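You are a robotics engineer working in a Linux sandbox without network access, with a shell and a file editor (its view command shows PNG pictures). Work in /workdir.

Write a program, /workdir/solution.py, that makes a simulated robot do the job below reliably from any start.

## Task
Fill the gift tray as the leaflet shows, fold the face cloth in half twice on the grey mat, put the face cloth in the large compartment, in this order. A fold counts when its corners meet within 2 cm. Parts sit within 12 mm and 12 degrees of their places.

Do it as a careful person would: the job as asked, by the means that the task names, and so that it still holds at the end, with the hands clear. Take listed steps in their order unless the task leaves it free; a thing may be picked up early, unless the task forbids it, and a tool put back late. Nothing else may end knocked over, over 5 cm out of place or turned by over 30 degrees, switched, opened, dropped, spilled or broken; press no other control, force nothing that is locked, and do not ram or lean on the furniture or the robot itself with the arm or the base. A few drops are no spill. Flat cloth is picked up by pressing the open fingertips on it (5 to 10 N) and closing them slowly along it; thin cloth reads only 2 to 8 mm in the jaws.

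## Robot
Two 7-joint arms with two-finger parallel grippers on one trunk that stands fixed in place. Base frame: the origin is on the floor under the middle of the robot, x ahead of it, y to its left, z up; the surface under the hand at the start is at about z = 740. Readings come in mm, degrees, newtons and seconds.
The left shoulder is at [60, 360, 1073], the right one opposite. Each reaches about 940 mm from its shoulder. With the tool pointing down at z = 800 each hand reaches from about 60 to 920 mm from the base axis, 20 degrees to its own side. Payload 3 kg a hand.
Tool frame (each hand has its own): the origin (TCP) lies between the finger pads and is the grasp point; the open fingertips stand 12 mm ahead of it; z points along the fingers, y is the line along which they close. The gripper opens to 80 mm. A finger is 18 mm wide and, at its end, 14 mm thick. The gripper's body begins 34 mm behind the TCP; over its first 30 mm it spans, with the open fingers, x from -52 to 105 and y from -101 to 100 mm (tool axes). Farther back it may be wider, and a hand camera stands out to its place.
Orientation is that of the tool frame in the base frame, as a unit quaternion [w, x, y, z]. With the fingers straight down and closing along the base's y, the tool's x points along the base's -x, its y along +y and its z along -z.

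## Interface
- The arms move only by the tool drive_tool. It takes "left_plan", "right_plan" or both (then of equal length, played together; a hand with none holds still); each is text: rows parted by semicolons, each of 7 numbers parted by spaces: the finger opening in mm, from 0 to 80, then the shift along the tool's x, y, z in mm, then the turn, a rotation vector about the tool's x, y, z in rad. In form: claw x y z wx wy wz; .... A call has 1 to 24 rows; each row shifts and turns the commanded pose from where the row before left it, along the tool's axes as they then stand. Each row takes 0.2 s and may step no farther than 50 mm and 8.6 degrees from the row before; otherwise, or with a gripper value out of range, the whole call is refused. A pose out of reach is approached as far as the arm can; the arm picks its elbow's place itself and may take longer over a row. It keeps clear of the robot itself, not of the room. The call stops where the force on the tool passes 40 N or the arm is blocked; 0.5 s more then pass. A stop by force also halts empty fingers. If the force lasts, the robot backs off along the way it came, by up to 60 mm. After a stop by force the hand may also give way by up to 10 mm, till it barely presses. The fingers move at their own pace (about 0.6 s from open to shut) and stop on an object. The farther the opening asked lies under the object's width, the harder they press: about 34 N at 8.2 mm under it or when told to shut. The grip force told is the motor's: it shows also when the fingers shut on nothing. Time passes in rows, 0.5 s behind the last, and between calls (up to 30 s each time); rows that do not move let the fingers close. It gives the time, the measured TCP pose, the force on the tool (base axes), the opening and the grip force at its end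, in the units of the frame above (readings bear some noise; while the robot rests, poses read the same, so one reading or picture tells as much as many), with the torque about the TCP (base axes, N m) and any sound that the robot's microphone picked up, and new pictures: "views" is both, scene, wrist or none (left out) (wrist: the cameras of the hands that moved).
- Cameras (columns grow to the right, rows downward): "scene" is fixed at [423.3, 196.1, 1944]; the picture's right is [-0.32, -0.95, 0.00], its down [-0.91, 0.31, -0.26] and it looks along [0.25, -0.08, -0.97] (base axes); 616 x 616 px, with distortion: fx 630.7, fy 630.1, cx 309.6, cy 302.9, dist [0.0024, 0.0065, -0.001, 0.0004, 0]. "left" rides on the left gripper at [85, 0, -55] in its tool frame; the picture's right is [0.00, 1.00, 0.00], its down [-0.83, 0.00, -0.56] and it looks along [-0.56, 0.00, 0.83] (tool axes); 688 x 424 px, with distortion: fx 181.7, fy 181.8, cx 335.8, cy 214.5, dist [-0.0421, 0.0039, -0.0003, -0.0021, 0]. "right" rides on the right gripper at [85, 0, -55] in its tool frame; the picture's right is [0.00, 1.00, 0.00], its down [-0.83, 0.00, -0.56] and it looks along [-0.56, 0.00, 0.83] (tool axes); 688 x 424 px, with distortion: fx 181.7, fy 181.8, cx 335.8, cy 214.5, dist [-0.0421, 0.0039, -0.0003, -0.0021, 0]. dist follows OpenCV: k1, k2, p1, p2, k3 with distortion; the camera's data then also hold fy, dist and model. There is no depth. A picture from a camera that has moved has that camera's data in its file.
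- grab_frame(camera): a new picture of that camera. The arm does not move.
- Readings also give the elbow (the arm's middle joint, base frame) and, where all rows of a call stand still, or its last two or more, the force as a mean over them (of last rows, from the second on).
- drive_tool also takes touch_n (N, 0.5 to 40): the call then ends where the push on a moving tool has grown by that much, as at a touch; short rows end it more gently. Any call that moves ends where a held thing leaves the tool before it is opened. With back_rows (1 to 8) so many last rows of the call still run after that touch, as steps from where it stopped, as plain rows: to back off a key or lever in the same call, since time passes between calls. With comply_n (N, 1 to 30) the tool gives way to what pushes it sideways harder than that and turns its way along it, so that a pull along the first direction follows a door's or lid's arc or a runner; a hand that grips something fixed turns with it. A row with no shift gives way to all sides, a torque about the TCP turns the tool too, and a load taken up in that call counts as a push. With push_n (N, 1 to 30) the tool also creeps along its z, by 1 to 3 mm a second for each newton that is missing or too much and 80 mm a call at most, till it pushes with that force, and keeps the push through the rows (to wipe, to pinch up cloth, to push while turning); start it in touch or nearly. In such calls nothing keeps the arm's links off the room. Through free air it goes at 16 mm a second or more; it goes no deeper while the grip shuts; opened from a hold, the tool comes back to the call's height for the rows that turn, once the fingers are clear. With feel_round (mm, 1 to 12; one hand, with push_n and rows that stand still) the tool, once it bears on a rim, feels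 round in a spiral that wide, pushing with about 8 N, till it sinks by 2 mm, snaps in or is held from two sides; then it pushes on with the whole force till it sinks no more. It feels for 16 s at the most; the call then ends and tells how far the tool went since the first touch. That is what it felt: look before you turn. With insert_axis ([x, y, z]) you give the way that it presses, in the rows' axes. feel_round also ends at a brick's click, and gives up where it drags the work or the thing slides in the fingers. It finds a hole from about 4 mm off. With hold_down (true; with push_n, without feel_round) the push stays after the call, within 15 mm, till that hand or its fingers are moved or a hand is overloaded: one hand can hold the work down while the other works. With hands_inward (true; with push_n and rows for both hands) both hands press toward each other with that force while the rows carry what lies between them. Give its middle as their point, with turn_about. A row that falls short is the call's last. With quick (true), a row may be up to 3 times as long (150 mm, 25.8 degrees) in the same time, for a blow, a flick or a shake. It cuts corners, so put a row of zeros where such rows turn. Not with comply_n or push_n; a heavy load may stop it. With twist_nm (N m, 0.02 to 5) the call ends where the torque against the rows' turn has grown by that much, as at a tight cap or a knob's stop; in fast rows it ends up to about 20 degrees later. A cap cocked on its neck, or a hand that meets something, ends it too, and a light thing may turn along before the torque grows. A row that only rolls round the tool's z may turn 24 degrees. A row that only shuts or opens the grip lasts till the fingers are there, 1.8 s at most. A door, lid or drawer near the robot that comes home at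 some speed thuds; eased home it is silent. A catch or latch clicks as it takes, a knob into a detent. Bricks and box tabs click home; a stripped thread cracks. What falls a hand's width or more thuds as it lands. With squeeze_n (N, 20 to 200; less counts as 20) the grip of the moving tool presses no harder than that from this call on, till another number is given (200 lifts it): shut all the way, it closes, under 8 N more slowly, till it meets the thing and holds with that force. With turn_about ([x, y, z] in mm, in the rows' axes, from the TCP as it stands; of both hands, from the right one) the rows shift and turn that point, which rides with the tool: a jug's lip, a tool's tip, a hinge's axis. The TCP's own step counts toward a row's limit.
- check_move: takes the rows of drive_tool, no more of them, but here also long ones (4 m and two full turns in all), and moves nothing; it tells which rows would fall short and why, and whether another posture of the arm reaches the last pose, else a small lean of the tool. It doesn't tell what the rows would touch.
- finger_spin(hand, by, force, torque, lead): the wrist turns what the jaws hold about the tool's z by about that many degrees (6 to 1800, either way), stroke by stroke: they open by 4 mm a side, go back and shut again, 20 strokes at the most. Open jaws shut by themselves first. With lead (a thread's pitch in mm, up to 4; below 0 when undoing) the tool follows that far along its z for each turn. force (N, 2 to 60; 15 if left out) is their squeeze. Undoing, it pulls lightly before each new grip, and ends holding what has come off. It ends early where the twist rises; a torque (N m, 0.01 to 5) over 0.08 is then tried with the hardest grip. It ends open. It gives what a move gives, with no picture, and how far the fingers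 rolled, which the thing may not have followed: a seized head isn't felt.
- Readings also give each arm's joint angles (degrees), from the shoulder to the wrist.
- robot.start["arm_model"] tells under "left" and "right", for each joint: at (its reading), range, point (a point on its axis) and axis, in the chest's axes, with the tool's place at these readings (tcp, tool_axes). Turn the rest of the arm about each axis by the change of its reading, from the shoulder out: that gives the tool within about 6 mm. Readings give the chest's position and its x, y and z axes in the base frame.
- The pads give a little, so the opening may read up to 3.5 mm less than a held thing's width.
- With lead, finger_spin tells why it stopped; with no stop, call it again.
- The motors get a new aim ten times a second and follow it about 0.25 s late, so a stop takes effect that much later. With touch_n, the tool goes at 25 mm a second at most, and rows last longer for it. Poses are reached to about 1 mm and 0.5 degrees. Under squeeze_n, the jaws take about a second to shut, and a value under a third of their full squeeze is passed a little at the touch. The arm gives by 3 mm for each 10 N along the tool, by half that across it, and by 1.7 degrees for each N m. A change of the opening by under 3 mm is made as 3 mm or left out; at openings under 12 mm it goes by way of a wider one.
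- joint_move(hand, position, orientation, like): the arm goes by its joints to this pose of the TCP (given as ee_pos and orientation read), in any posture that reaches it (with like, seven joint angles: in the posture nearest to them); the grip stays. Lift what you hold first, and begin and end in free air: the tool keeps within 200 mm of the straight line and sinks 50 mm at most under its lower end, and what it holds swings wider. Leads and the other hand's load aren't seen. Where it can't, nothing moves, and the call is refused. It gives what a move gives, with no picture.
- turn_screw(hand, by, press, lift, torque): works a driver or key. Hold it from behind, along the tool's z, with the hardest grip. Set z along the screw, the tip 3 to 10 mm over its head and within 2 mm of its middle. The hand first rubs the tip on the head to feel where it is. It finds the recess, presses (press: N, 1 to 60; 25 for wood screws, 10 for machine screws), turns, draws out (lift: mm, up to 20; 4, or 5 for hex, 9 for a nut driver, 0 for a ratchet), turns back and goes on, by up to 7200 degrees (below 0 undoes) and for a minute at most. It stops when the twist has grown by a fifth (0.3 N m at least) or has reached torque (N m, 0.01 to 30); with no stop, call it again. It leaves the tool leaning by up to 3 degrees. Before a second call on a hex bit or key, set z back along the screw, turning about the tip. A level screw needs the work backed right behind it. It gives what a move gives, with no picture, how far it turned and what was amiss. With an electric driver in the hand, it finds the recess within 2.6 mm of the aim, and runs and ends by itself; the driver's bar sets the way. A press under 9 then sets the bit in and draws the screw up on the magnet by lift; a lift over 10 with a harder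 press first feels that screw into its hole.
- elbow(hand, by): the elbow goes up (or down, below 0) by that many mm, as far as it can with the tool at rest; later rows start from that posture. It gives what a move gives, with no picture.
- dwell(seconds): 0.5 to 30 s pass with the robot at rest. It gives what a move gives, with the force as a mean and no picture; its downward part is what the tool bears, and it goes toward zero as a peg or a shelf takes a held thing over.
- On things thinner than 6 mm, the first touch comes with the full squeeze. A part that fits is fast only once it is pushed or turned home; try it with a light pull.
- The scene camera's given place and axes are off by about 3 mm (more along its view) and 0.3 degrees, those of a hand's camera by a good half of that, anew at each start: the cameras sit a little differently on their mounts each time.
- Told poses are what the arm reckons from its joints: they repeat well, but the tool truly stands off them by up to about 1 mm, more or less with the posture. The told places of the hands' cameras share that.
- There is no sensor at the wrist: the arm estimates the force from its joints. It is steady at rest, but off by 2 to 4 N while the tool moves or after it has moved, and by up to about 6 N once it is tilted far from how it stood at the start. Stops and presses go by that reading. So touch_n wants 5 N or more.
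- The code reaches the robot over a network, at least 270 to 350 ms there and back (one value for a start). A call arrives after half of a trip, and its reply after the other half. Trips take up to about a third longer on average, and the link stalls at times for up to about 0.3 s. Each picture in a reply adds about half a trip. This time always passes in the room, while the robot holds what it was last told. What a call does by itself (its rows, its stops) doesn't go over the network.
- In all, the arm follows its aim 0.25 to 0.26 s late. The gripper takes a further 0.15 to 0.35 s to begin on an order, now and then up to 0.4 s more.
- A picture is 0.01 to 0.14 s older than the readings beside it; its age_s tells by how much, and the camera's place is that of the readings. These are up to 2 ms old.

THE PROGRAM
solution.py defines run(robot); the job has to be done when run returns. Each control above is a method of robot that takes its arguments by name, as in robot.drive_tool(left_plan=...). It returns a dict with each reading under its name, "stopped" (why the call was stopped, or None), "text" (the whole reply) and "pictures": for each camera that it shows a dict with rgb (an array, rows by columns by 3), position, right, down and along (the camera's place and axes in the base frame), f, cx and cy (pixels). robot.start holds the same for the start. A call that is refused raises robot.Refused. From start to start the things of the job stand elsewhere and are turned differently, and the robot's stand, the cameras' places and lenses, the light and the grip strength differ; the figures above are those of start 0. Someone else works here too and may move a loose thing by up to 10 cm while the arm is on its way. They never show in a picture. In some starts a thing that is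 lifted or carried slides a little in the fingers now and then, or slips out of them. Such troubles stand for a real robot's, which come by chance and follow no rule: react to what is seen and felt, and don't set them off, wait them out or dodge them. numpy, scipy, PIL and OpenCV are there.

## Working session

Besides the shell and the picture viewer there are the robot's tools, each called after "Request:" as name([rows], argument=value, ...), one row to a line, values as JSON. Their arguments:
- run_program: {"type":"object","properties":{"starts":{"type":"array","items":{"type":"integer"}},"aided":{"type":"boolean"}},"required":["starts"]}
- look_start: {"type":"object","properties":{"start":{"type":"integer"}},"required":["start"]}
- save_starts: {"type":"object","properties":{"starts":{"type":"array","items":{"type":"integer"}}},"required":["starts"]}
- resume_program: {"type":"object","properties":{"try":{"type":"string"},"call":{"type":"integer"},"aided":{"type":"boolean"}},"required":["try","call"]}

Start 0 reads:
clock: 0.0
left_ee_pos: [318.0, 691.5, 1003.7]
left_orientation: [0.0, 0.0, 1.0, 0.0]
left_contact_force: [0.0, 0.0, 0.0]
left_torque: [0.0, 0.0, 0.0]
left_grip_width: 79.9
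left_finger_force: 0.1
left_joint angles: [-52.9, -16.9, 0.8, 147.7, 0.3, 49.2, -52.3]
left_elbow: [53.1, 349.0, 1399.0]
right_ee_pos: [514.7, -137.3, 980.1]
right_orientation: [0.0, 0.001, 1.0, 0.0]
right_contact_force: [0.0, 0.0, 0.0]
right_torque: [0.0, 0.0, 0.0]
right_grip_width: 79.9
right_finger_force: 0.1
right_joint angles: [18.6, -0.2, 7.5, 133.3, 0.1, 46.9, 26.1]
right_elbow: [132.8, -323.9, 1389.2]
chest position: [-0.1, -0.1, 1072.9]
chest axes: [[1.0, 0.0, 0.0], [0.0, 1.0, 0.0], [0.0, 0.0, 1.0]]
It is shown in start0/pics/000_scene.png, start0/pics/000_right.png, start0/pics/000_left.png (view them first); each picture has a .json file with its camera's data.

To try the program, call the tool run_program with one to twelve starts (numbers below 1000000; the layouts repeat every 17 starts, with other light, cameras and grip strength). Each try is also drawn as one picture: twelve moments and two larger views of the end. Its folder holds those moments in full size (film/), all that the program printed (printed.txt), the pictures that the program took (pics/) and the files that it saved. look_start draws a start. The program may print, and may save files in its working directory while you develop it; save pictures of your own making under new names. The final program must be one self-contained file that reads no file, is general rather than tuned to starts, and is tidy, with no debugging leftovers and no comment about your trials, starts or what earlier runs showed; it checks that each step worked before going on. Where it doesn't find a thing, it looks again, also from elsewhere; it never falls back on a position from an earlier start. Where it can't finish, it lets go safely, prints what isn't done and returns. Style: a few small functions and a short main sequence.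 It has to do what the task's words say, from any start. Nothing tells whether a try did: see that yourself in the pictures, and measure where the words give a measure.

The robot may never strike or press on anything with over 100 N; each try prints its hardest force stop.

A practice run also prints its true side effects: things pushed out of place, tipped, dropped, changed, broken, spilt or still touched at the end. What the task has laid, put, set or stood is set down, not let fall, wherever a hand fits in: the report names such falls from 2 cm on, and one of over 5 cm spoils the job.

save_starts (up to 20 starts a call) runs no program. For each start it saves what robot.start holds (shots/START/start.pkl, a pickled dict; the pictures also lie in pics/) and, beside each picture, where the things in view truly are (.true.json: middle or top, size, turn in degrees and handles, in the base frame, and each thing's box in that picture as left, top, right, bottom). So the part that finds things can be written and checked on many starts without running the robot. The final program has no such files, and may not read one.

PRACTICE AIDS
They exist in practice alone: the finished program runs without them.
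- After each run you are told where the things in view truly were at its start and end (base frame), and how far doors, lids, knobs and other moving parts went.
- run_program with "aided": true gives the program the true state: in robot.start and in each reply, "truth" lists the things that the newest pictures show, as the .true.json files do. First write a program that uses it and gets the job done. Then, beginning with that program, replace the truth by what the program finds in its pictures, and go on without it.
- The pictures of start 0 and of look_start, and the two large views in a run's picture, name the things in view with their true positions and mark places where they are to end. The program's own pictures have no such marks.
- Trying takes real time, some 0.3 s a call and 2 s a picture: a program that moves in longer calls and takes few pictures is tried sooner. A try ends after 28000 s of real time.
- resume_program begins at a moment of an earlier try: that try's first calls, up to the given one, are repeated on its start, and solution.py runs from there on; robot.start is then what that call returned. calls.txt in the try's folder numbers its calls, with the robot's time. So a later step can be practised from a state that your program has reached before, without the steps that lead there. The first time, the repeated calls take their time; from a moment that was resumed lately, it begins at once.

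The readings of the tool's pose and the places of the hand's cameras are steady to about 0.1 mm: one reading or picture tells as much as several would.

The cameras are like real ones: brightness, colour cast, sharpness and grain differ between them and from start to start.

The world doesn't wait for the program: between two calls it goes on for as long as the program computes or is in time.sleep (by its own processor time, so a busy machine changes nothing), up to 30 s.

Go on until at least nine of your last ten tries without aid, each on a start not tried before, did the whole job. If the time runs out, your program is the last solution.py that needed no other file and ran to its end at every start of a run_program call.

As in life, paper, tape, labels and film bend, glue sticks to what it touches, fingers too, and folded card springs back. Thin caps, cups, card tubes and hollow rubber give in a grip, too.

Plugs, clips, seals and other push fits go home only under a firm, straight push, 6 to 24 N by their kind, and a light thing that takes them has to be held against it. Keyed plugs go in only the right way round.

```bash
cd /workdir; ls -laR . | head -50; nproc; free -g; python3 -c "import cv2, scipy, numpy; print(cv2.__version__, scipy.__version__, numpy.__version__)"; for f in start0/pics/*.json; do echo $f; cat $f; echo; done
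```

```text
.:
total 16
drwxr-xr-x  4 agent agent 4096 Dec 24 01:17 .
drwxr-xr-x 22 root  root  4096 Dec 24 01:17 ..
drwxr-xr-x  2 agent agent 4096 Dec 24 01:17 pics
drwxr-xr-x  3 agent agent 4096 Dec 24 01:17 start0

./pics:
total 8
drwxr-xr-x 2 agent agent 4096 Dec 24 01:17 .
drwxr-xr-x 4 agent agent 4096 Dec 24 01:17 ..

./start0:
total 12
drwxr-xr-x 3 agent agent 4096 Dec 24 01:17 .
drwxr-xr-x 4 agent agent 4096 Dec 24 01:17 ..
drwxr-xr-x 2 agent agent 4096 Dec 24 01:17 pics

./start0/pics:
total 1272
drwxr-xr-x 2 agent agent   4096 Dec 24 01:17 .
drwxr-xr-x 3 agent agent   4096 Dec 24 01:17 ..
-rw-r--r-- 1 agent agent    271 Jan  1  1970 000_left.json
-rw-r--r-- 1 agent agent 356577 Jan  1  1970 000_left.png
-rw-r--r-- 1 agent agent    275 Jan  1  1970 000_right.json
-rw-r--r-- 1 agent agent 317277 Jan  1  1970 000_right.png
-rw-r--r-- 1 agent agent    273 Jan  1  1970 000_scene.json
-rw-r--r-- 1 agent agent 601304 Jan  1  1970 000_scene.png
2
               total        used        free      shared  buff/cache   available
Mem:               3           0           3           0           0           3
Swap:              0           0           0
4.12.0 1.16.1 2.3.5
start0/pics/000_left.json
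{"position": [232.4, 691.3, 1058.4], "right": [-0.0018, 1.0, -0.0003], "down": [0.8272, 0.0017, 0.562], "along": [0.562, 0.0007, -0.8272], "f": 181.7, "cx": 335.8, "cy": 214.5, "fy": 181.8, "dist": [-0.0421, 0.0039, -0.0003, -0.0021, 0], "model": "radial", "age_s": 0.03}
start0/pics/000_right.json
{"position": [429.3, -137.5, 1035.0], "right": [-0.0006, 1.0, -0.0001], "down": [0.8275, 0.0005, 0.5615], "along": [0.5615, 0.0003, -0.8275], "f": 181.7, "cx": 335.8, "cy": 214.5, "fy": 181.8, "dist": [-0.0421, 0.0039, -0.0003, -0.0021, 0], "model": "radial", "age_s": 0.029}
start0/pics/000_scene.json
{"position": [423.3, 196.1, 1944.0], "right": [-0.3232, -0.9463, 0.0], "down": [-0.9133, 0.312, -0.2618], "along": [0.2477, -0.0846, -0.9651], "f": 630.7, "cx": 309.6, "cy": 302.9, "fy": 630.1, "dist": [0.0024, 0.0065, -0.001, 0.0004, 0], "model": "radial", "age_s": 0.062}
```

View /workdir/start0/pics/000_scene.png

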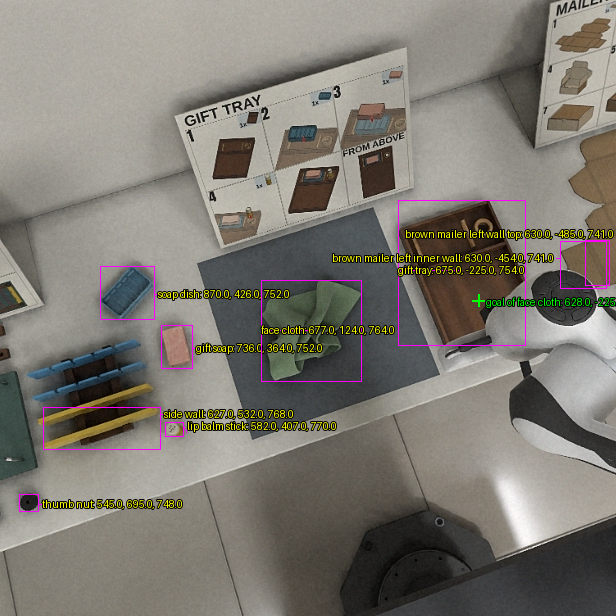

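View /workdir/start0/pics/000_right.png

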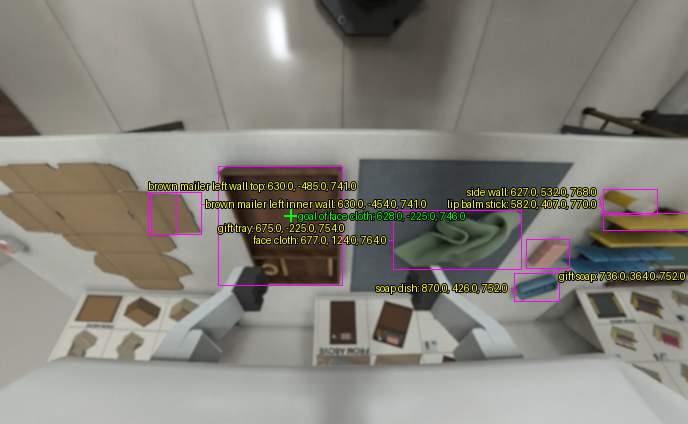

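View /workdir/start0/pics/000_left.png

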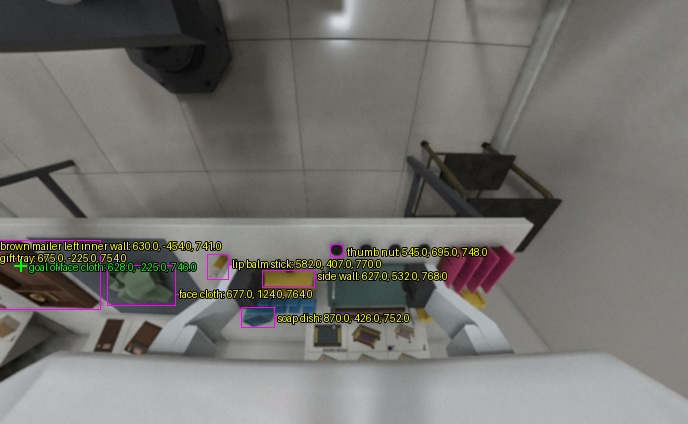

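Request:
save_starts(starts=[0,1,2,3,4,5,6,7,8,9,10,11,12,13,14,15,16])

```text
shots/0: start.pkl, pics/000_scene.true.json, pics/000_right.true.json, pics/000_left.true.json
shots/1: start.pkl, pics/000_scene.true.json, pics/000_right.true.json, pics/000_left.true.json
shots/2: start.pkl, pics/000_scene.true.json, pics/000_right.true.json, pics/000_left.true.json
shots/3: start.pkl, pics/000_scene.true.json, pics/000_right.true.json, pics/000_left.true.json
shots/4: start.pkl, pics/000_scene.true.json, pics/000_right.true.json, pics/000_left.true.json
shots/5: start.pkl, pics/000_scene.true.json, pics/000_right.true.json, pics/000_left.true.json
shots/6: start.pkl, pics/000_scene.true.json, pics/000_right.true.json, pics/000_left.true.json
shots/7: start.pkl, pics/000_scene.true.json, pics/000_right.true.json, pics/000_left.true.json
shots/8: start.pkl, pics/000_scene.true.json, pics/000_right.true.json, pics/000_left.true.json
shots/9: start.pkl, pics/000_scene.true.json, pics/000_right.true.json, pics/000_left.true.json
shots/10: start.pkl, pics/000_scene.true.json, pics/000_right.true.json, pics/000_left.true.json
shots/11: start.pkl, pics/000_scene.true.json, pics/000_right.true.json, pics/000_left.true.json
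shots/12: start.pkl, pics/000_scene.true.json, pics/000_right.true.json, pics/000_left.true.json
shots/13: start.pkl, pics/000_scene.true.json, pics/000_right.true.json, pics/000_left.true.json
shots/14: start.pkl, pics/000_scene.true.json, pics/000_right.true.json, pics/000_left.true.json
shots/15: start.pkl, pics/000_scene.true.json, pics/000_right.true.json, pics/000_left.true.json
shots/16: start.pkl, pics/000_scene.true.json, pics/000_right.true.json, pics/000_left.true.json
```

```bash
cd /workdir; ls -R shots/0 pics | head -30; cat shots/0/pics/000_scene.true.json; echo; python3 -c "
import pickle
d=pickle.load(open('shots/0/start.pkl','rb'))
for k,v in d.items():
    if k=='pictures':
        for c,p in v.items(): print(c,{a:(b if a!='rgb' else b.shape) for a,b in p.items()})
    else: print(k,':',v)
"
```

```text
pics:

shots/0:
pics
start.pkl

shots/0/pics:
000_left.json
000_left.png
000_left.true.json
000_right.json
000_right.png
000_right.true.json
000_scene.json
000_scene.png
000_scene.true.json
{"time_s": 0.0, "things": [{"name": "soap dish", "centre": [870.0, 426.0, 752.0], "size": [96.0, 58.0, 24.0], "yaw": -58.0, "tilt": 0, "foot_top_z": [740.0, 764.0], "box": [100, 266, 154, 319]}, {"name": "gift soap", "centre": [736.0, 364.0, 752.0], "size": [72.0, 42.0, 24.0], "yaw": -3.0, "tilt": 0, "foot_top_z": [740.0, 764.0], "box": [161, 325, 192, 368]}, {"name": "lip balm stick", "centre": [582.0, 407.0, 770.0], "size": [21.0, 21.0, 60.0], "yaw": -60.0, "tilt": 0, "foot_top_z": [740.0, 800.0], "box": [165, 422, 183, 436]}, {"name": "face cloth", "centre": [677.0, 124.0, 764.0], "corners": [[746.0, 189.0, 745.0], [613.0, 206.0, 765.0], [632.0, 66.0, 758.0], [731.0, -3.0, 747.0]], "top_z": 802.0, "own_corners": [[686.0, 186.0, 746.0], [627.0, 113.0, 745.0], [721.0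, -12.0, 745.0], [746.0, 189.0, 745.0]], "lies_open": 0.32, "box": [261, 280, 361, 381]}, {"name": "grey mat", "top": [705.0, 90.0, 742.0], "size": [380.0, 370.0], "yaw": -90.0}, {"name": "large compartment", "top": [628.0, -225.0, 746.0], "size": [182.0, 182.0], "yaw": -90.0}, {"name": "gift tray", "centre": [675.0, -225.0, 754.0], "size": [194.0, 288.0, 28.0], "yaw": -90.0, "tilt": 0, "foot_top_z": [740.0, 768.0], "box": [398, 200, 525, 345]}, {"name": "thumb nut", "centre": [545.0, 695.0, 748.0], "size": [28.0, 28.0, 16.0], "yaw": -90.0, "tilt": 0, "foot_top_z": [740.0, 756.0], "box": [19, 494, 38, 511]}, {"name": "brown mailer left inner wall", "centre": [630.0, -454.0, 741.0], "handles": [[630.0, -433.0, 741.0]], "moves": "turns", "axis": [1.0, 0.0, 0.0], "pivot": [630.0, -482.0, 741.0], "now": -0.0, "shut_open": [90.0, 0.0], "box": [560, 241, 606, 288]}, {"name": "side wall", "centre": [627.0, 532.0, 768.0], "size": [205.0, 8.0, 45.0], "yaw": -90.0, "tilt": 0, "foot_top_z": [746.0, 791.0], "box": [43, 407, 160, 449]}, {"name": "brown mailer left wall top", "centre": [630.0, -485.0, 741.0], "moves": "turns", "axis": [1.0, 0.0, 0.0], "pivot": [630.0, -489.0, 741.0], "now": -0.0, "shut_open": [90.0, 0.0], "box": [585, 240, 609, 285]}]}
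stopped : None
text : clock: 0.0
left_ee_pos: [318.0, 691.5, 1003.7]
left_orientation: [0.0, 0.0, 1.0, 0.0]
left_contact_force: [0.0, 0.0, 0.0]
left_torque: [0.0, 0.0, 0.0]
left_grip_width: 79.9
left_finger_force: 0.1
left_joint angles: [-52.9, -16.9, 0.8, 147.7, 0.3, 49.2, -52.3]
left_elbow: [53.1, 349.0, 1399.0]
right_ee_pos: [514.7, -137.3, 980.1]
right_orientation: [0.0, 0.001, 1.0, 0.0]
right_contact_force: [0.0, 0.0, 0.0]
right_torque: [0.0, 0.0, 0.0]
right_grip_width: 79.9
right_finger_force: 0.1
right_joint angles: [18.6, -0.2, 7.5, 133.3, 0.1, 46.9, 26.1]
right_elbow: [132.8, -323.9, 1389.2]
chest position: [-0.1, -0.1, 1072.9]
chest axes: [[1.0, 0.0, 0.0], [0.0, 1.0, 0.0], [0.0, 0.0, 1.0]]
clock : 0.0
left_ee_pos : [318.0, 691.5, 1003.7]
left_orientation : [0.0, 0.0, 1.0, 0.0]
left_contact_force : [0.0, 0.0, 0.0]
left_torque : [0.0, 0.0, 0.0]
left_grip_width : 79.9
left_finger_force : 0.1
left_joint angles : [-52.9, -16.9, 0.8, 147.7, 0.3, 49.2, -52.3]
left_elbow : [53.1, 349.0, 1399.0]
right_ee_pos : [514.7, -137.3, 980.1]
right_orientation : [0.0, 0.001, 1.0, 0.0]
right_contact_force : [0.0, 0.0, 0.0]
right_torque : [0.0, 0.0, 0.0]
right_grip_width : 79.9
right_finger_force : 0.1
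right_joint angles : [18.6, -0.2, 7.5, 133.3, 0.1, 46.9, 26.1]
right_elbow : [132.8, -323.9, 1389.2]
chest position : [-0.1, -0.1, 1072.9]
chest axes : [[1.0, 0.0, 0.0], [0.0, 1.0, 0.0], [0.0, 0.0, 1.0]]
scene {'position': array([ 423.3,  196.1, 1944. ]), 'right': array([-0.3232, -0.9463,  0.    ]), 'down': array([-0.9133,  0.312 , -0.2618]), 'along': array([ 0.2477, -0.0846, -0.9651]), 'f': 630.7, 'cx': 309.6, 'cy': 302.9, 'fy': 630.1, 'dist': array([ 0.0024,  0.0065, -0.001 ,  0.0004,  0.    ]), 'model': 'radial', 'age_s': 0.062, 'rgb': (616, 616, 3)}
right {'position': array([ 429.3, -137.5, 1035. ]), 'right': array([-6.e-04,  1.e+00, -1.e-04]), 'down': array([8.275e-01, 5.000e-04, 5.615e-01]), 'along': array([ 5.615e-01,  3.000e-04, -8.275e-01]), 'f': 181.7, 'cx': 335.8, 'cy': 214.5, 'fy': 181.8, 'dist': array([-0.0421,  0.0039, -0.0003, -0.0021,  0.    ]), 'model': 'radial', 'age_s': 0.029, 'rgb': (424, 688, 3)}
left {'position': array([ 232.4,  691.3, 1058.4]), 'right': array([-1.8e-03,  1.0e+00, -3.0e-04]), 'down': array([0.8272, 0.0017, 0.562 ]), 'along': array([ 5.620e-01,  7.000e-04, -8.272e-01]), 'f': 181.7, 'cx': 335.8, 'cy': 214.5, 'fy': 181.8, 'dist': array([-0.0421,  0.0039, -0.0003, -0.0021,  0.    ]), 'model': 'radial', 'age_s': 0.03, 'rgb': (424, 688, 3)}
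arm_model : {'left': {'at': [-52.93, -16.85, 0.83, 147.68, 0.32, 49.16, -52.34], 'range': [[-164.0, 164.0], [-99.0, 99.0], [-164.0, 164.0], [6.0, 174.0], [-164.0, 164.0], [-33.0, 179.0], [-209.0, 119.0]], 'point': [[60.0, 360.0, 0.0], [60.0, 360.0, 0.0], [4.8, 286.9, 302.4], [53.3, 349.2, 326.3], [264.1, 621.6, 137.7], [264.1, 621.6, 137.7], [317.9, 691.3, 30.7]], 'axis': [[0.0, 0.0, -1.0], [-0.7979, 0.6027, 0.0], [0.1747, 0.2313, -0.9571], [-0.7895, 0.6137, 0.0042], [-0.4622, -0.5991, 0.6538], [-0.7917, 0.6109, 0.0], [-0.0001, -0.0002, 1.0]], 'slides': [False, False, False, False, False, False, False], 'tcp': [317.9, 691.4, -69.3], 'tool_axes': [[-1.0, -0.0001, -0.0001], [-0.0001, 1.0, 0.0002], [0.0001, 0.0002, -1.0]]}, 'right': {'at': [18.56, -0.16, 7.52, 133.27, 0.07, 46.89, 26.09], 'range': [[-164.0, 164.0], [-99.0, 99.0], [-164.0, 164.0], [6.0, 174.0], [-164.0, 164.0], [-33.0, 179.0], [-209.0, 119.0]], 'point': [[60.0, -360.0, 0.0], [60.0, -360.0, 0.0], [59.2, -360.3, 316.0], [133.3, -324.0, 316.2], [435.7, -176.0, 114.1], [435.7, -176.0, 114.1], [514.8, -137.4, 7.0]], 'axis': [[0.0, 0.0, 1.0], [-0.3183, 0.948, 0.0], [-0.0027, -0.0009, 1.0], [-0.4396, 0.8982, -0.0004], [0.6558, 0.3208, -0.6834], [-0.4389, 0.8986, 0.0006], [-0.0003, 0.0005, -1.0]], 'slides': [False, False, False, False, False, False, False], 'tcp': [514.7, -137.3, -93.0], 'tool_axes': [[-1.0, 0.001, 0.0003], [0.001, 1.0, 0.0005], [-0.0003, 0.0005, -1.0]]}}
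```

```bash
cd /workdir; python3 -c "
import json,pickle
for s in range(17):
    d=pickle.load(open(f'shots/{s}/start.pkl','rb'))
    print('==',s,d['left_ee_pos'],d['right_ee_pos'],d['chest position'],d['pictures']['scene']['position'],d['pictures']['scene']['f'],d['pictures']['scene']['rgb'].shape,d['pictures']['left']['f'])
    seen=set()
    for c in ['scene','left','right']:
      for t in json.load(open(f'shots/{s}/pics/000_{c}.true.json'))['things']:
        if t['name'] in seen: continue
        seen.add(t['name'])
        t.pop('box',None)
        if t['name'] in ('soap dish','gift soap','lip balm stick','face cloth','grey mat','large compartment','gift tray'):
            print('  ',list(t.values()))
        else: print('     other',t['name'],t.get('centre'))
"
python3 -c "
from PIL import Image
for k in range(3):
    im=Image.new('RGB',(616*3,616*2))
    for i in range(6):
        s=k*6+i
        if s<17: im.paste(Image.open(f'/workdir/shots/{s}/pics/000_scene.png'),(616*(i%3),616*(i//3)))
    im.save(f'/tmp/m{k}.png')
"
```

```text
== 0 [318.0, 691.5, 1003.7] [514.7, -137.3, 980.1] [-0.1, -0.1, 1072.9] [ 423.3  196.1 1944. ] 630.7 (616, 616, 3) 181.7
   ['soap dish', [870.0, 426.0, 752.0], [96.0, 58.0, 24.0], -58.0, 0, [740.0, 764.0]]
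   ['gift soap', [736.0, 364.0, 752.0], [72.0, 42.0, 24.0], -3.0, 0, [740.0, 764.0]]
   ['lip balm stick', [582.0, 407.0, 770.0], [21.0, 21.0, 60.0], -60.0, 0, [740.0, 800.0]]
   ['face cloth', [677.0, 124.0, 764.0], [[746.0, 189.0, 745.0], [613.0, 206.0, 765.0], [632.0, 66.0, 758.0], [731.0, -3.0, 747.0]], 802.0, [[686.0, 186.0, 746.0], [627.0, 113.0, 745.0], [721.0, -12.0, 745.0], [746.0, 189.0, 745.0]], 0.32]
   ['grey mat', [705.0, 90.0, 742.0], [380.0, 370.0], -90.0]
   ['large compartment', [628.0, -225.0, 746.0], [182.0, 182.0], -90.0]
   ['gift tray', [675.0, -225.0, 754.0], [194.0, 288.0, 28.0], -90.0, 0, [740.0, 768.0]]
     other thumb nut [545.0, 695.0, 748.0]
     other brown mailer left inner wall [630.0, -454.0, 741.0]
     other side wall [627.0, 532.0, 768.0]
     other brown mailer left wall top [630.0, -485.0, 741.0]
== 1 [457.1, 728.2, 987.6] [542.8, -184.1, 1072.1] [-0.2, 0.0, 1073.1] [ 270.4  288.4 1924.2] 675.0 (616, 616, 3) 181.7
   ['soap dish', [617.0, 251.0, 752.0], [96.0, 58.0, 24.0], 155.0, 0, [740.0, 764.0]]
   ['gift soap', [502.0, 270.0, 752.0], [72.0, 42.0, 24.0], 153.0, 0, [740.0, 764.0]]
   ['lip balm stick', [773.0, 238.0, 770.0], [21.0, 21.0, 60.0], -96.0, 0, [740.0, 800.0]]
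   ['face cloth', [685.0, -49.0, 763.0], [[641.0, 41.0, 756.0], [690.0, -184.0, 745.0], [737.0, -158.0, 746.0], [762.0, 5.0, 745.0]], 801.0, [[700.0, 23.0, 748.0], [628.0, -42.0, 745.0], [690.0, -184.0, 745.0], [762.0, 5.0, 745.0]], 0.32]
   ['grey mat', [655.0, -10.0, 742.0], [380.0, 370.0], -90.0]
   ['large compartment', [578.0, -325.0, 746.0], [182.0, 182.0], -90.0]
     other thumb nut [495.0, 595.0, 748.0]
     other short divider [555.0, 880.0, 768.0]
     other slab mould base [645.0, 700.0, 784.0]
     other board holder [555.0, 940.0, 749.0]
   ['gift tray', [625.0, -325.0, 754.0], [194.0, 288.0, 28.0], -90.0, 0, [740.0, 768.0]]
     other side wall [577.0, 432.0, 768.0]
     other clamp bar [780.0, 700.0, 746.0]
     other long divider [667.0, 432.0, 768.0]
== 2 [600.6, 359.3, 1046.6] [536.7, -93.0, 1001.5] [-0.0, 0.1, 1073.1] [ 298.4 -187.  1813.7] 546.6 (616, 616, 3) 181.7
   ['soap dish', [806.0, 407.0, 752.0], [96.0, 58.0, 24.0], -154.0, 0, [740.0, 764.0]]
   ['gift soap', [502.0, 398.0, 752.0], [72.0, 42.0, 24.0], 93.0, 0, [740.0, 764.0]]
   ['lip balm stick', [610.0, 352.0, 770.0], [21.0, 21.0, 60.0], -97.0, 0, [740.0, 800.0]]
   ['face cloth', [652.0, 39.0, 764.0], [[600.0, 131.0, 765.0], [676.0, -91.0, 745.0], [709.0, -68.0, 745.0], [729.0, 98.0, 745.0]], 798.0, [[669.0, 112.0, 749.0], [605.0, 48.0, 745.0], [676.0, -91.0, 745.0], [729.0, 98.0, 745.0]], 0.31]
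   ['grey mat', [655.0, 90.0, 742.0], [380.0, 370.0], -90.0]
   ['large compartment', [578.0, -225.0, 746.0], [182.0, 182.0], -90.0]
   ['gift tray', [625.0, -225.0, 754.0], [194.0, 288.0, 28.0], -90.0, 0, [740.0, 768.0]]
     other side wall [622.0, 532.0, 768.0]
     other long divider [667.0, 532.0, 768.0]
     other board holder [645.0, 532.0, 749.0]
     other brown mailer left inner wall [580.0, -454.0, 741.0]
== 3 [368.2, 645.1, 1033.9] [563.2, -188.0, 1060.7] [-0.1, 0.1, 1073.0] [ 344.5  195.1 1927.8] 518.6 (616, 616, 3) 181.7
   ['soap dish', [930.0, 214.0, 752.0], [96.0, 58.0, 24.0], 33.0, 0, [740.0, 764.0]]
   ['gift soap', [511.0, 251.0, 752.0], [72.0, 42.0, 24.0], -73.0, 0, [740.0, 764.0]]
   ['lip balm stick', [644.0, 275.0, 770.0], [21.0, 21.0, 60.0], 88.0, 0, [740.0, 800.0]]
   ['face cloth', [663.0, -52.0, 764.0], [[619.0, 41.0, 756.0], [661.0, -184.0, 745.0], [724.0, -152.0, 763.0], [742.0, 0.0, 749.0]], 800.0, [[683.0, 19.0, 749.0], [615.0, -43.0, 745.0], [661.0, -184.0, 745.0], [742.0, 0.0, 749.0]], 0.31]
   ['grey mat', [655.0, -10.0, 742.0], [380.0, 370.0], -90.0]
   ['large compartment', [578.0, -325.0, 746.0], [182.0, 182.0], -90.0]
     other thumb nut [495.0, 595.0, 748.0]
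   ['gift tray', [625.0, -325.0, 754.0], [194.0, 288.0, 28.0], -90.0, 0, [740.0, 768.0]]
     other side wall [577.0, 432.0, 768.0]
     other slab mould base [645.0, 700.0, 784.0]
     other short divider [555.0, 880.0, 768.0]
     other gift tray leaflet [946.0, -125.0, 873.0]
== 4 [467.4, 251.0, 1001.8] [536.9, -276.9, 1087.3] [0.1, -0.1, 1073.2] [ 443.2  177.6 1737.4] 563.9 (616, 616, 3) 181.7
   ['soap dish', [788.0, 217.0, 752.0], [96.0, 58.0, 24.0], -8.0, 0, [740.0, 764.0]]
   ['gift soap', [633.0, 234.0, 752.0], [72.0, 42.0, 24.0], 96.0, 0, [740.0, 764.0]]
   ['lip balm stick', [593.0, 310.0, 770.0], [21.0, 21.0, 60.0], 96.0, 0, [740.0, 800.0]]
   ['face cloth', [763.0, 12.0, 763.0], [[744.0, 108.0, 755.0], [721.0, -113.0, 745.0], [800.0, -99.0, 769.0], [853.0, 44.0, 747.0]], 802.0, [[795.0, 73.0, 748.0], [708.0, 30.0, 745.0], [721.0, -113.0, 745.0], [853.0, 44.0, 747.0]], 0.32]
   ['grey mat', [705.0, -10.0, 742.0], [380.0, 370.0], -90.0]
   ['large compartment', [628.0, -325.0, 746.0], [182.0, 182.0], -90.0]
     other side wall [627.0, 432.0, 768.0]
   ['gift tray', [675.0, -325.0, 754.0], [194.0, 288.0, 28.0], -90.0, 0, [740.0, 768.0]]
     other long divider [717.0, 432.0, 768.0]
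     other board holder [695.0, 432.0, 749.0]
     other thumb nut [545.0, 595.0, 748.0]
== 5 [636.4, 272.0, 1024.6] [480.9, -198.8, 986.2] [0.0, -0.1, 1072.8] [ 318.1 -226.9 1743.6] 527.6 (616, 616, 3) 181.7
   ['soap dish', [756.0, 278.0, 752.0], [96.0, 58.0, 24.0], -27.0, 0, [740.0, 764.0]]
   ['gift soap', [552.0, 339.0, 752.0], [72.0, 42.0, 24.0], -72.0, 0, [740.0, 764.0]]
   ['lip balm stick', [653.0, 291.0, 770.0], [21.0, 21.0, 60.0], 4.0, 0, [740.0, 800.0]]
   ['face cloth', [719.0, 53.0, 763.0], [[775.0, 110.0, 745.0], [673.0, 144.0, 756.0], [739.0, -88.0, 745.0], [789.0, -46.0, 755.0]], 802.0, [[731.0, 113.0, 749.0], [664.0, 43.0, 745.0], [739.0, -88.0, 745.0], [775.0, 110.0, 745.0]], 0.32]
   ['grey mat', [705.0, 40.0, 742.0], [380.0, 370.0], -90.0]
   ['large compartment', [628.0, -275.0, 746.0], [182.0, 182.0], -90.0]
   ['gift tray', [675.0, -275.0, 754.0], [194.0, 288.0, 28.0], -90.0, 0, [740.0, 768.0]]
     other side wall [627.0, 482.0, 768.0]
     other long divider [717.0, 482.0, 768.0]
     other board holder [695.0, 482.0, 749.0]
     other brown mailer left inner wall [630.0, -504.0, 741.0]
     other brown mailer left wall top [630.0, -535.0, 741.0]
== 6 [513.5, 195.0, 1036.2] [474.5, -285.5, 1087.4] [0.1, -0.1, 1072.9] [ 428.9  -93.6 1801.1] 621.1 (616, 616, 3) 181.7
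   ['soap dish', [698.0, 213.0, 752.0], [96.0, 58.0, 24.0], 88.0, 0, [740.0, 764.0]]
   ['gift soap', [600.0, 202.0, 752.0], [72.0, 42.0, 24.0], 57.0, 0, [740.0, 764.0]]
   ['lip balm stick', [809.0, 247.0, 770.0], [21.0, 21.0, 60.0], 98.0, 0, [740.0, 800.0]]
   ['face cloth', [727.0, -23.0, 764.0], [[710.0, 74.0, 756.0], [674.0, -145.0, 745.0], [752.0, -136.0, 773.0], [820.0, 0.0, 747.0]], 803.0, [[764.0, 47.0, 747.0], [679.0, -2.0, 745.0], [674.0, -145.0, 745.0], [820.0, 0.0, 747.0]], 0.32]
   ['grey mat', [655.0, -60.0, 742.0], [380.0, 370.0], -90.0]
   ['large compartment', [578.0, -375.0, 746.0], [182.0, 182.0], -90.0]
     other side wall [577.0, 382.0, 768.0]
     other long divider [667.0, 382.0, 768.0]
     other board holder [645.0, 382.0, 749.0]
   ['gift tray', [625.0, -375.0, 754.0], [194.0, 288.0, 28.0], -90.0, 0, [740.0, 768.0]]
== 7 [511.8, 175.5, 1016.1] [470.2, -218.0, 998.3] [-0.1, 0.1, 1073.0] [ 377.3 -291.8 1762.7] 538.3 (616, 616, 3) 181.7
   ['soap dish', [516.0, 263.0, 752.0], [96.0, 58.0, 24.0], 1.0, 0, [740.0, 764.0]]
   ['gift soap', [621.0, 237.0, 752.0], [72.0, 42.0, 24.0], 162.0, 0, [740.0, 764.0]]
   ['lip balm stick', [639.0, 296.0, 770.0], [21.0, 21.0, 60.0], -176.0, 0, [740.0, 800.0]]
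   ['face cloth', [709.0, 44.0, 764.0], [[697.0, 145.0, 768.0], [653.0, -75.0, 745.0], [725.0, -71.0, 764.0], [804.0, 64.0, 747.0]], 801.0, [[749.0, 108.0, 748.0], [661.0, 67.0, 745.0], [653.0, -75.0, 745.0], [804.0, 64.0, 747.0]], 0.32]
   ['grey mat', [655.0, -10.0, 742.0], [380.0, 370.0], -90.0]
   ['large compartment', [578.0, -325.0, 746.0], [182.0, 182.0], -90.0]
   ['gift tray', [625.0, -325.0, 754.0], [194.0, 288.0, 28.0], -90.0, 0, [740.0, 768.0]]
     other side wall [577.0, 432.0, 768.0]
     other long divider [667.0, 432.0, 768.0]
     other board holder [645.0, 432.0, 749.0]
     other brown mailer left inner wall [580.0, -554.0, 741.0]
== 8 [601.8, 344.1, 1032.8] [501.7, -123.7, 1049.3] [-0.2, 0.0, 1073.2] [ 270.5 -167.1 2174. ] 766.4 (616, 616, 3) 181.7
   ['soap dish', [529.0, 305.0, 752.0], [96.0, 58.0, 24.0], -127.0, 0, [740.0, 764.0]]
   ['gift soap', [840.0, 340.0, 752.0], [72.0, 42.0, 24.0], 38.0, 0, [740.0, 764.0]]
   ['lip balm stick', [705.0, 322.0, 770.0], [21.0, 21.0, 60.0], 58.0, 0, [740.0, 800.0]]
   ['face cloth', [657.0, 42.0, 763.0], [[611.0, 132.0, 756.0], [653.0, -94.0, 745.0], [720.0, -59.0, 758.0], [740.0, 98.0, 746.0]], 800.0, [[676.0, 109.0, 745.0], [604.0, 56.0, 745.0], [653.0, -94.0, 745.0], [740.0, 98.0, 746.0]], 0.34]
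   ['grey mat', [655.0, 40.0, 742.0], [380.0, 370.0], -90.0]
   ['large compartment', [578.0, -275.0, 746.0], [182.0, 182.0], -90.0]
     other side wall [622.0, 482.0, 768.0]
     other long divider [667.0, 482.0, 768.0]
     other board holder [645.0, 482.0, 749.0]
   ['gift tray', [625.0, -275.0, 754.0], [194.0, 288.0, 28.0], -90.0, 0, [740.0, 768.0]]
     other thumb nut [495.0, 645.0, 748.0]
== 9 [454.2, 730.6, 987.3] [477.7, -230.9, 1084.0] [0.1, 0.2, 1073.0] [  88.3 1087.  1079.4] 746.9 (616, 616, 3) 181.7
   ['soap dish', [642.0, 260.0, 752.0], [96.0, 58.0, 24.0], -4.0, 0, [740.0, 764.0]]
   ['gift soap', [519.0, 240.0, 752.0], [72.0, 42.0, 24.0], -32.0, 0, [740.0, 764.0]]
   ['lip balm stick', [733.0, 293.0, 770.0], [21.0, 21.0, 60.0], -12.0, 0, [740.0, 800.0]]
   ['face cloth', [731.0, -50.0, 764.0], [[685.0, 40.0, 756.0], [737.0, -186.0, 745.0], [760.0, -174.0, 745.0], [813.0, 3.0, 746.0]], 801.0, [[748.0, 23.0, 747.0], [680.0, -42.0, 745.0], [737.0, -186.0, 745.0], [813.0, 3.0, 746.0]], 0.33]
   ['grey mat', [655.0, -10.0, 742.0], [380.0, 370.0], -90.0]
   ['large compartment', [578.0, -325.0, 746.0], [182.0, 182.0], -90.0]
     other thumb nut [495.0, 595.0, 748.0]
     other short divider [555.0, 880.0, 768.0]
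     other slab mould base [645.0, 700.0, 784.0]
     other board holder [555.0, 940.0, 749.0]
   ['gift tray', [625.0, -325.0, 754.0], [194.0, 288.0, 28.0], -90.0, 0, [740.0, 768.0]]
     other side wall [577.0, 432.0, 768.0]
     other clamp bar [780.0, 700.0, 746.0]
     other long divider [667.0, 432.0, 768.0]
== 10 [600.1, 284.2, 992.1] [550.0, -240.3, 1080.6] [-0.0, 0.1, 1073.0] [ 222.6   31.9 1739. ] 587.1 (616, 616, 3) 181.7
   ['soap dish', [597.0, 230.0, 752.0], [96.0, 58.0, 24.0], 91.0, 0, [740.0, 764.0]]
   ['gift soap', [495.0, 250.0, 752.0], [72.0, 42.0, 24.0], 164.0, 0, [740.0, 764.0]]
   ['lip balm stick', [725.0, 250.0, 770.0], [21.0, 21.0, 60.0], 128.0, 0, [740.0, 800.0]]
   ['face cloth', [716.0, -45.0, 762.0], [[670.0, 45.0, 755.0], [722.0, -184.0, 745.0], [768.0, -157.0, 745.0], [785.0, 18.0, 745.0]], 799.0, [[731.0, 21.0, 748.0], [662.0, -37.0, 745.0], [722.0, -184.0, 745.0], [785.0, 18.0, 745.0]], 0.34]
   ['grey mat', [655.0, -10.0, 742.0], [380.0, 370.0], -90.0]
   ['large compartment', [578.0, -325.0, 746.0], [182.0, 182.0], -90.0]
     other side wall [577.0, 432.0, 768.0]
     other long divider [667.0, 432.0, 768.0]
     other board holder [645.0, 432.0, 749.0]
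   ['gift tray', [625.0, -325.0, 754.0], [194.0, 288.0, 28.0], -90.0, 0, [740.0, 768.0]]
     other thumb nut [495.0, 595.0, 748.0]
== 11 [509.3, 288.3, 992.1] [521.3, -245.4, 1054.5] [0.0, 0.2, 1072.9] [ 283.8 -874.5 1182. ] 619.4 (616, 616, 3) 181.7
   ['soap dish', [849.0, 265.0, 752.0], [96.0, 58.0, 24.0], 28.0, 0, [740.0, 764.0]]
   ['gift soap', [501.0, 356.0, 752.0], [72.0, 42.0, 24.0], -27.0, 0, [740.0, 764.0]]
   ['lip balm stick', [601.0, 242.0, 770.0], [21.0, 21.0, 60.0], 153.0, 0, [740.0, 800.0]]
   ['face cloth', [642.0, -7.0, 764.0], [[700.0, 70.0, 747.0], [573.0, 66.0, 766.0], [681.0, -135.0, 745.0], [734.0, -77.0, 774.0]], 803.0, [[631.0, 67.0, 748.0], [588.0, -22.0, 745.0], [681.0, -135.0, 745.0], [700.0, 70.0, 747.0]], 0.32]
   ['grey mat', [655.0, -10.0, 742.0], [380.0, 370.0], -90.0]
   ['large compartment', [578.0, -325.0, 746.0], [182.0, 182.0], -90.0]
     other side wall [577.0, 432.0, 768.0]
     other long divider [667.0, 432.0, 768.0]
     other board holder [645.0, 432.0, 749.0]
   ['gift tray', [625.0, -325.0, 754.0], [194.0, 288.0, 28.0], -90.0, 0, [740.0, 768.0]]
     other thumb nut [495.0, 595.0, 748.0]
     other brown mailer left inner wall [580.0, -554.0, 741.0]
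== 12 [576.0, 249.7, 1077.8] [578.8, -188.5, 1083.8] [0.1, -0.0, 1073.1] [ 160.2 -664.3 1461.9] 660.2 (616, 616, 3) 181.7
   ['soap dish', [659.0, 259.0, 752.0], [96.0, 58.0, 24.0], 106.0, 0, [740.0, 764.0]]
   ['gift soap', [486.0, 356.0, 752.0], [72.0, 42.0, 24.0], -130.0, 0, [740.0, 764.0]]
   ['lip balm stick', [572.0, 267.0, 770.0], [21.0, 21.0, 60.0], -71.0, 0, [740.0, 800.0]]
   ['face cloth', [694.0, -43.0, 762.0], [[754.0, 28.0, 746.0], [639.0, 49.0, 757.0], [725.0, -183.0, 745.0], [765.0, -148.0, 746.0]], 798.0, [[699.0, 24.0, 748.0], [638.0, -45.0, 745.0], [725.0, -183.0, 745.0], [754.0, 28.0, 746.0]], 0.35]
   ['grey mat', [655.0, -10.0, 742.0], [380.0, 370.0], -90.0]
   ['large compartment', [578.0, -325.0, 746.0], [182.0, 182.0], -90.0]
     other side wall [577.0, 432.0, 768.0]
   ['gift tray', [625.0, -325.0, 754.0], [194.0, 288.0, 28.0], -90.0, 0, [740.0, 768.0]]
     other long divider [667.0, 432.0, 768.0]
     other board holder [645.0, 432.0, 749.0]
== 13 [511.5, 210.5, 1076.7] [593.7, -187.8, 1059.4] [0.1, -0.2, 1073.0] [ 252.6  306.6 2107.6] 831.3 (616, 616, 3) 181.7
   ['soap dish', [631.0, 288.0, 752.0], [96.0, 58.0, 24.0], -62.0, 0, [740.0, 764.0]]
   ['gift soap', [486.0, 344.0, 752.0], [72.0, 42.0, 24.0], -122.0, 0, [740.0, 764.0]]
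   ['lip balm stick', [753.0, 263.0, 770.0], [21.0, 21.0, 60.0], -114.0, 0, [740.0, 800.0]]
   ['face cloth', [648.0, 11.0, 764.0], [[712.0, 82.0, 747.0], [581.0, 84.0, 767.0], [683.0, -117.0, 745.0], [722.0, -82.0, 748.0]], 803.0, [[644.0, 82.0, 747.0], [595.0, -4.0, 745.0], [683.0, -117.0, 745.0], [712.0, 82.0, 747.0]], 0.31]
   ['large compartment', [578.0, -275.0, 746.0], [182.0, 182.0], -90.0]
   ['gift tray', [625.0, -275.0, 754.0], [194.0, 288.0, 28.0], -90.0, 0, [740.0, 768.0]]
     other side wall [577.0, 482.0, 768.0]
     other long divider [667.0, 482.0, 768.0]
     other gift tray leaflet [947.0, -49.0, 873.0]
     other board holder [645.0, 482.0, 749.0]
     other brown mailer left inner wall [580.0, -504.0, 741.0]
== 14 [572.0, 279.3, 1022.1] [581.0, -226.9, 1053.0] [-0.0, 0.2, 1073.0] [ 313.1 -103.6 1793.3] 523.8 (616, 616, 3) 181.7
   ['soap dish', [763.0, 302.0, 752.0], [96.0, 58.0, 24.0], -177.0, 0, [740.0, 764.0]]
   ['gift soap', [527.0, 364.0, 752.0], [72.0, 42.0, 24.0], 163.0, 0, [740.0, 764.0]]
   ['lip balm stick', [610.0, 268.0, 770.0], [21.0, 21.0, 60.0], 166.0, 0, [740.0, 800.0]]
   ['face cloth', [690.0, 43.0, 764.0], [[646.0, 134.0, 764.0], [693.0, -93.0, 745.0], [728.0, -73.0, 745.0], [765.0, 100.0, 746.0]], 800.0, [[711.0, 112.0, 750.0], [642.0, 53.0, 745.0], [693.0, -93.0, 745.0], [765.0, 100.0, 746.0]], 0.32]
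   ['grey mat', [705.0, 40.0, 742.0], [380.0, 370.0], -90.0]
   ['large compartment', [628.0, -275.0, 746.0], [182.0, 182.0], -90.0]
   ['gift tray', [675.0, -275.0, 754.0], [194.0, 288.0, 28.0], -90.0, 0, [740.0, 768.0]]
     other side wall [627.0, 482.0, 768.0]
     other long divider [717.0, 482.0, 768.0]
     other board holder [695.0, 482.0, 749.0]
     other brown mailer left inner wall [630.0, -504.0, 741.0]
     other brown mailer left wall top [630.0, -535.0, 741.0]
== 15 [435.7, 749.4, 1000.1] [578.1, -161.8, 1026.6] [-0.2, -0.1, 1072.9] [ 277.5  322.5 1901.8] 664.5 (616, 616, 3) 181.7
   ['soap dish', [679.0, 305.0, 752.0], [96.0, 58.0, 24.0], -142.0, 0, [740.0, 764.0]]
   ['gift soap', [551.0, 291.0, 752.0], [72.0, 42.0, 24.0], -106.0, 0, [740.0, 764.0]]
   ['lip balm stick', [935.0, 211.0, 770.0], [21.0, 21.0, 60.0], 36.0, 0, [740.0, 800.0]]
   ['face cloth', [687.0, 95.0, 764.0], [[670.0, 200.0, 755.0], [655.0, -39.0, 745.0], [724.0, -14.0, 761.0], [758.0, 121.0, 745.0]], 800.0, [[714.0, 154.0, 746.0], [633.0, 110.0, 745.0], [655.0, -39.0, 745.0], [758.0, 121.0, 745.0]], 0.31]
   ['grey mat', [655.0, 40.0, 742.0], [380.0, 370.0], -90.0]
   ['large compartment', [578.0, -275.0, 746.0], [182.0, 182.0], -90.0]
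     other thumb nut [495.0, 645.0, 748.0]
   ['gift tray', [625.0, -275.0, 754.0], [194.0, 288.0, 28.0], -90.0, 0, [740.0, 768.0]]
     other short divider [555.0, 930.0, 768.0]
     other slab mould base [645.0, 750.0, 784.0]
     other board holder [555.0, 990.0, 749.0]
     other side wall [577.0, 482.0, 768.0]
     other long divider [667.0, 482.0, 768.0]
== 16 [619.6, 284.4, 1049.0] [566.7, -244.5, 1073.3] [-0.0, -0.1, 1073.1] [ 383.7   48.7 1762.1] 528.1 (616, 616, 3) 181.7
   ['soap dish', [588.0, 214.0, 753.0], [96.0, 58.0, 24.0], 143.0, 1, [740.0, 766.0]]
   ['gift soap', [763.0, 243.0, 752.0], [72.0, 42.0, 24.0], -22.0, 0, [740.0, 764.0]]
   ['lip balm stick', [498.0, 297.0, 770.0], [21.0, 21.0, 60.0], -23.0, 0, [740.0, 800.0]]
   ['face cloth', [698.0, -2.0, 763.0], [[656.0, 88.0, 756.0], [635.0, -38.0, 757.0], [746.0, -111.0, 746.0], [776.0, 52.0, 746.0]], 802.0, [[718.0, 62.0, 747.0], [642.0, 5.0, 745.0], [700.0, -137.0, 745.0], [776.0, 52.0, 746.0]], 0.32]
   ['grey mat', [655.0, -10.0, 742.0], [380.0, 370.0], -90.0]
   ['large compartment', [578.0, -325.0, 746.0], [182.0, 182.0], -90.0]
     other side wall [622.0, 432.0, 768.0]
     other long divider [667.0, 432.0, 768.0]
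     other board holder [645.0, 432.0, 749.0]
   ['gift tray', [625.0, -325.0, 754.0], [194.0, 288.0, 28.0], -90.0, 0, [740.0, 768.0]]
     other thumb nut [495.0, 595.0, 748.0]
```

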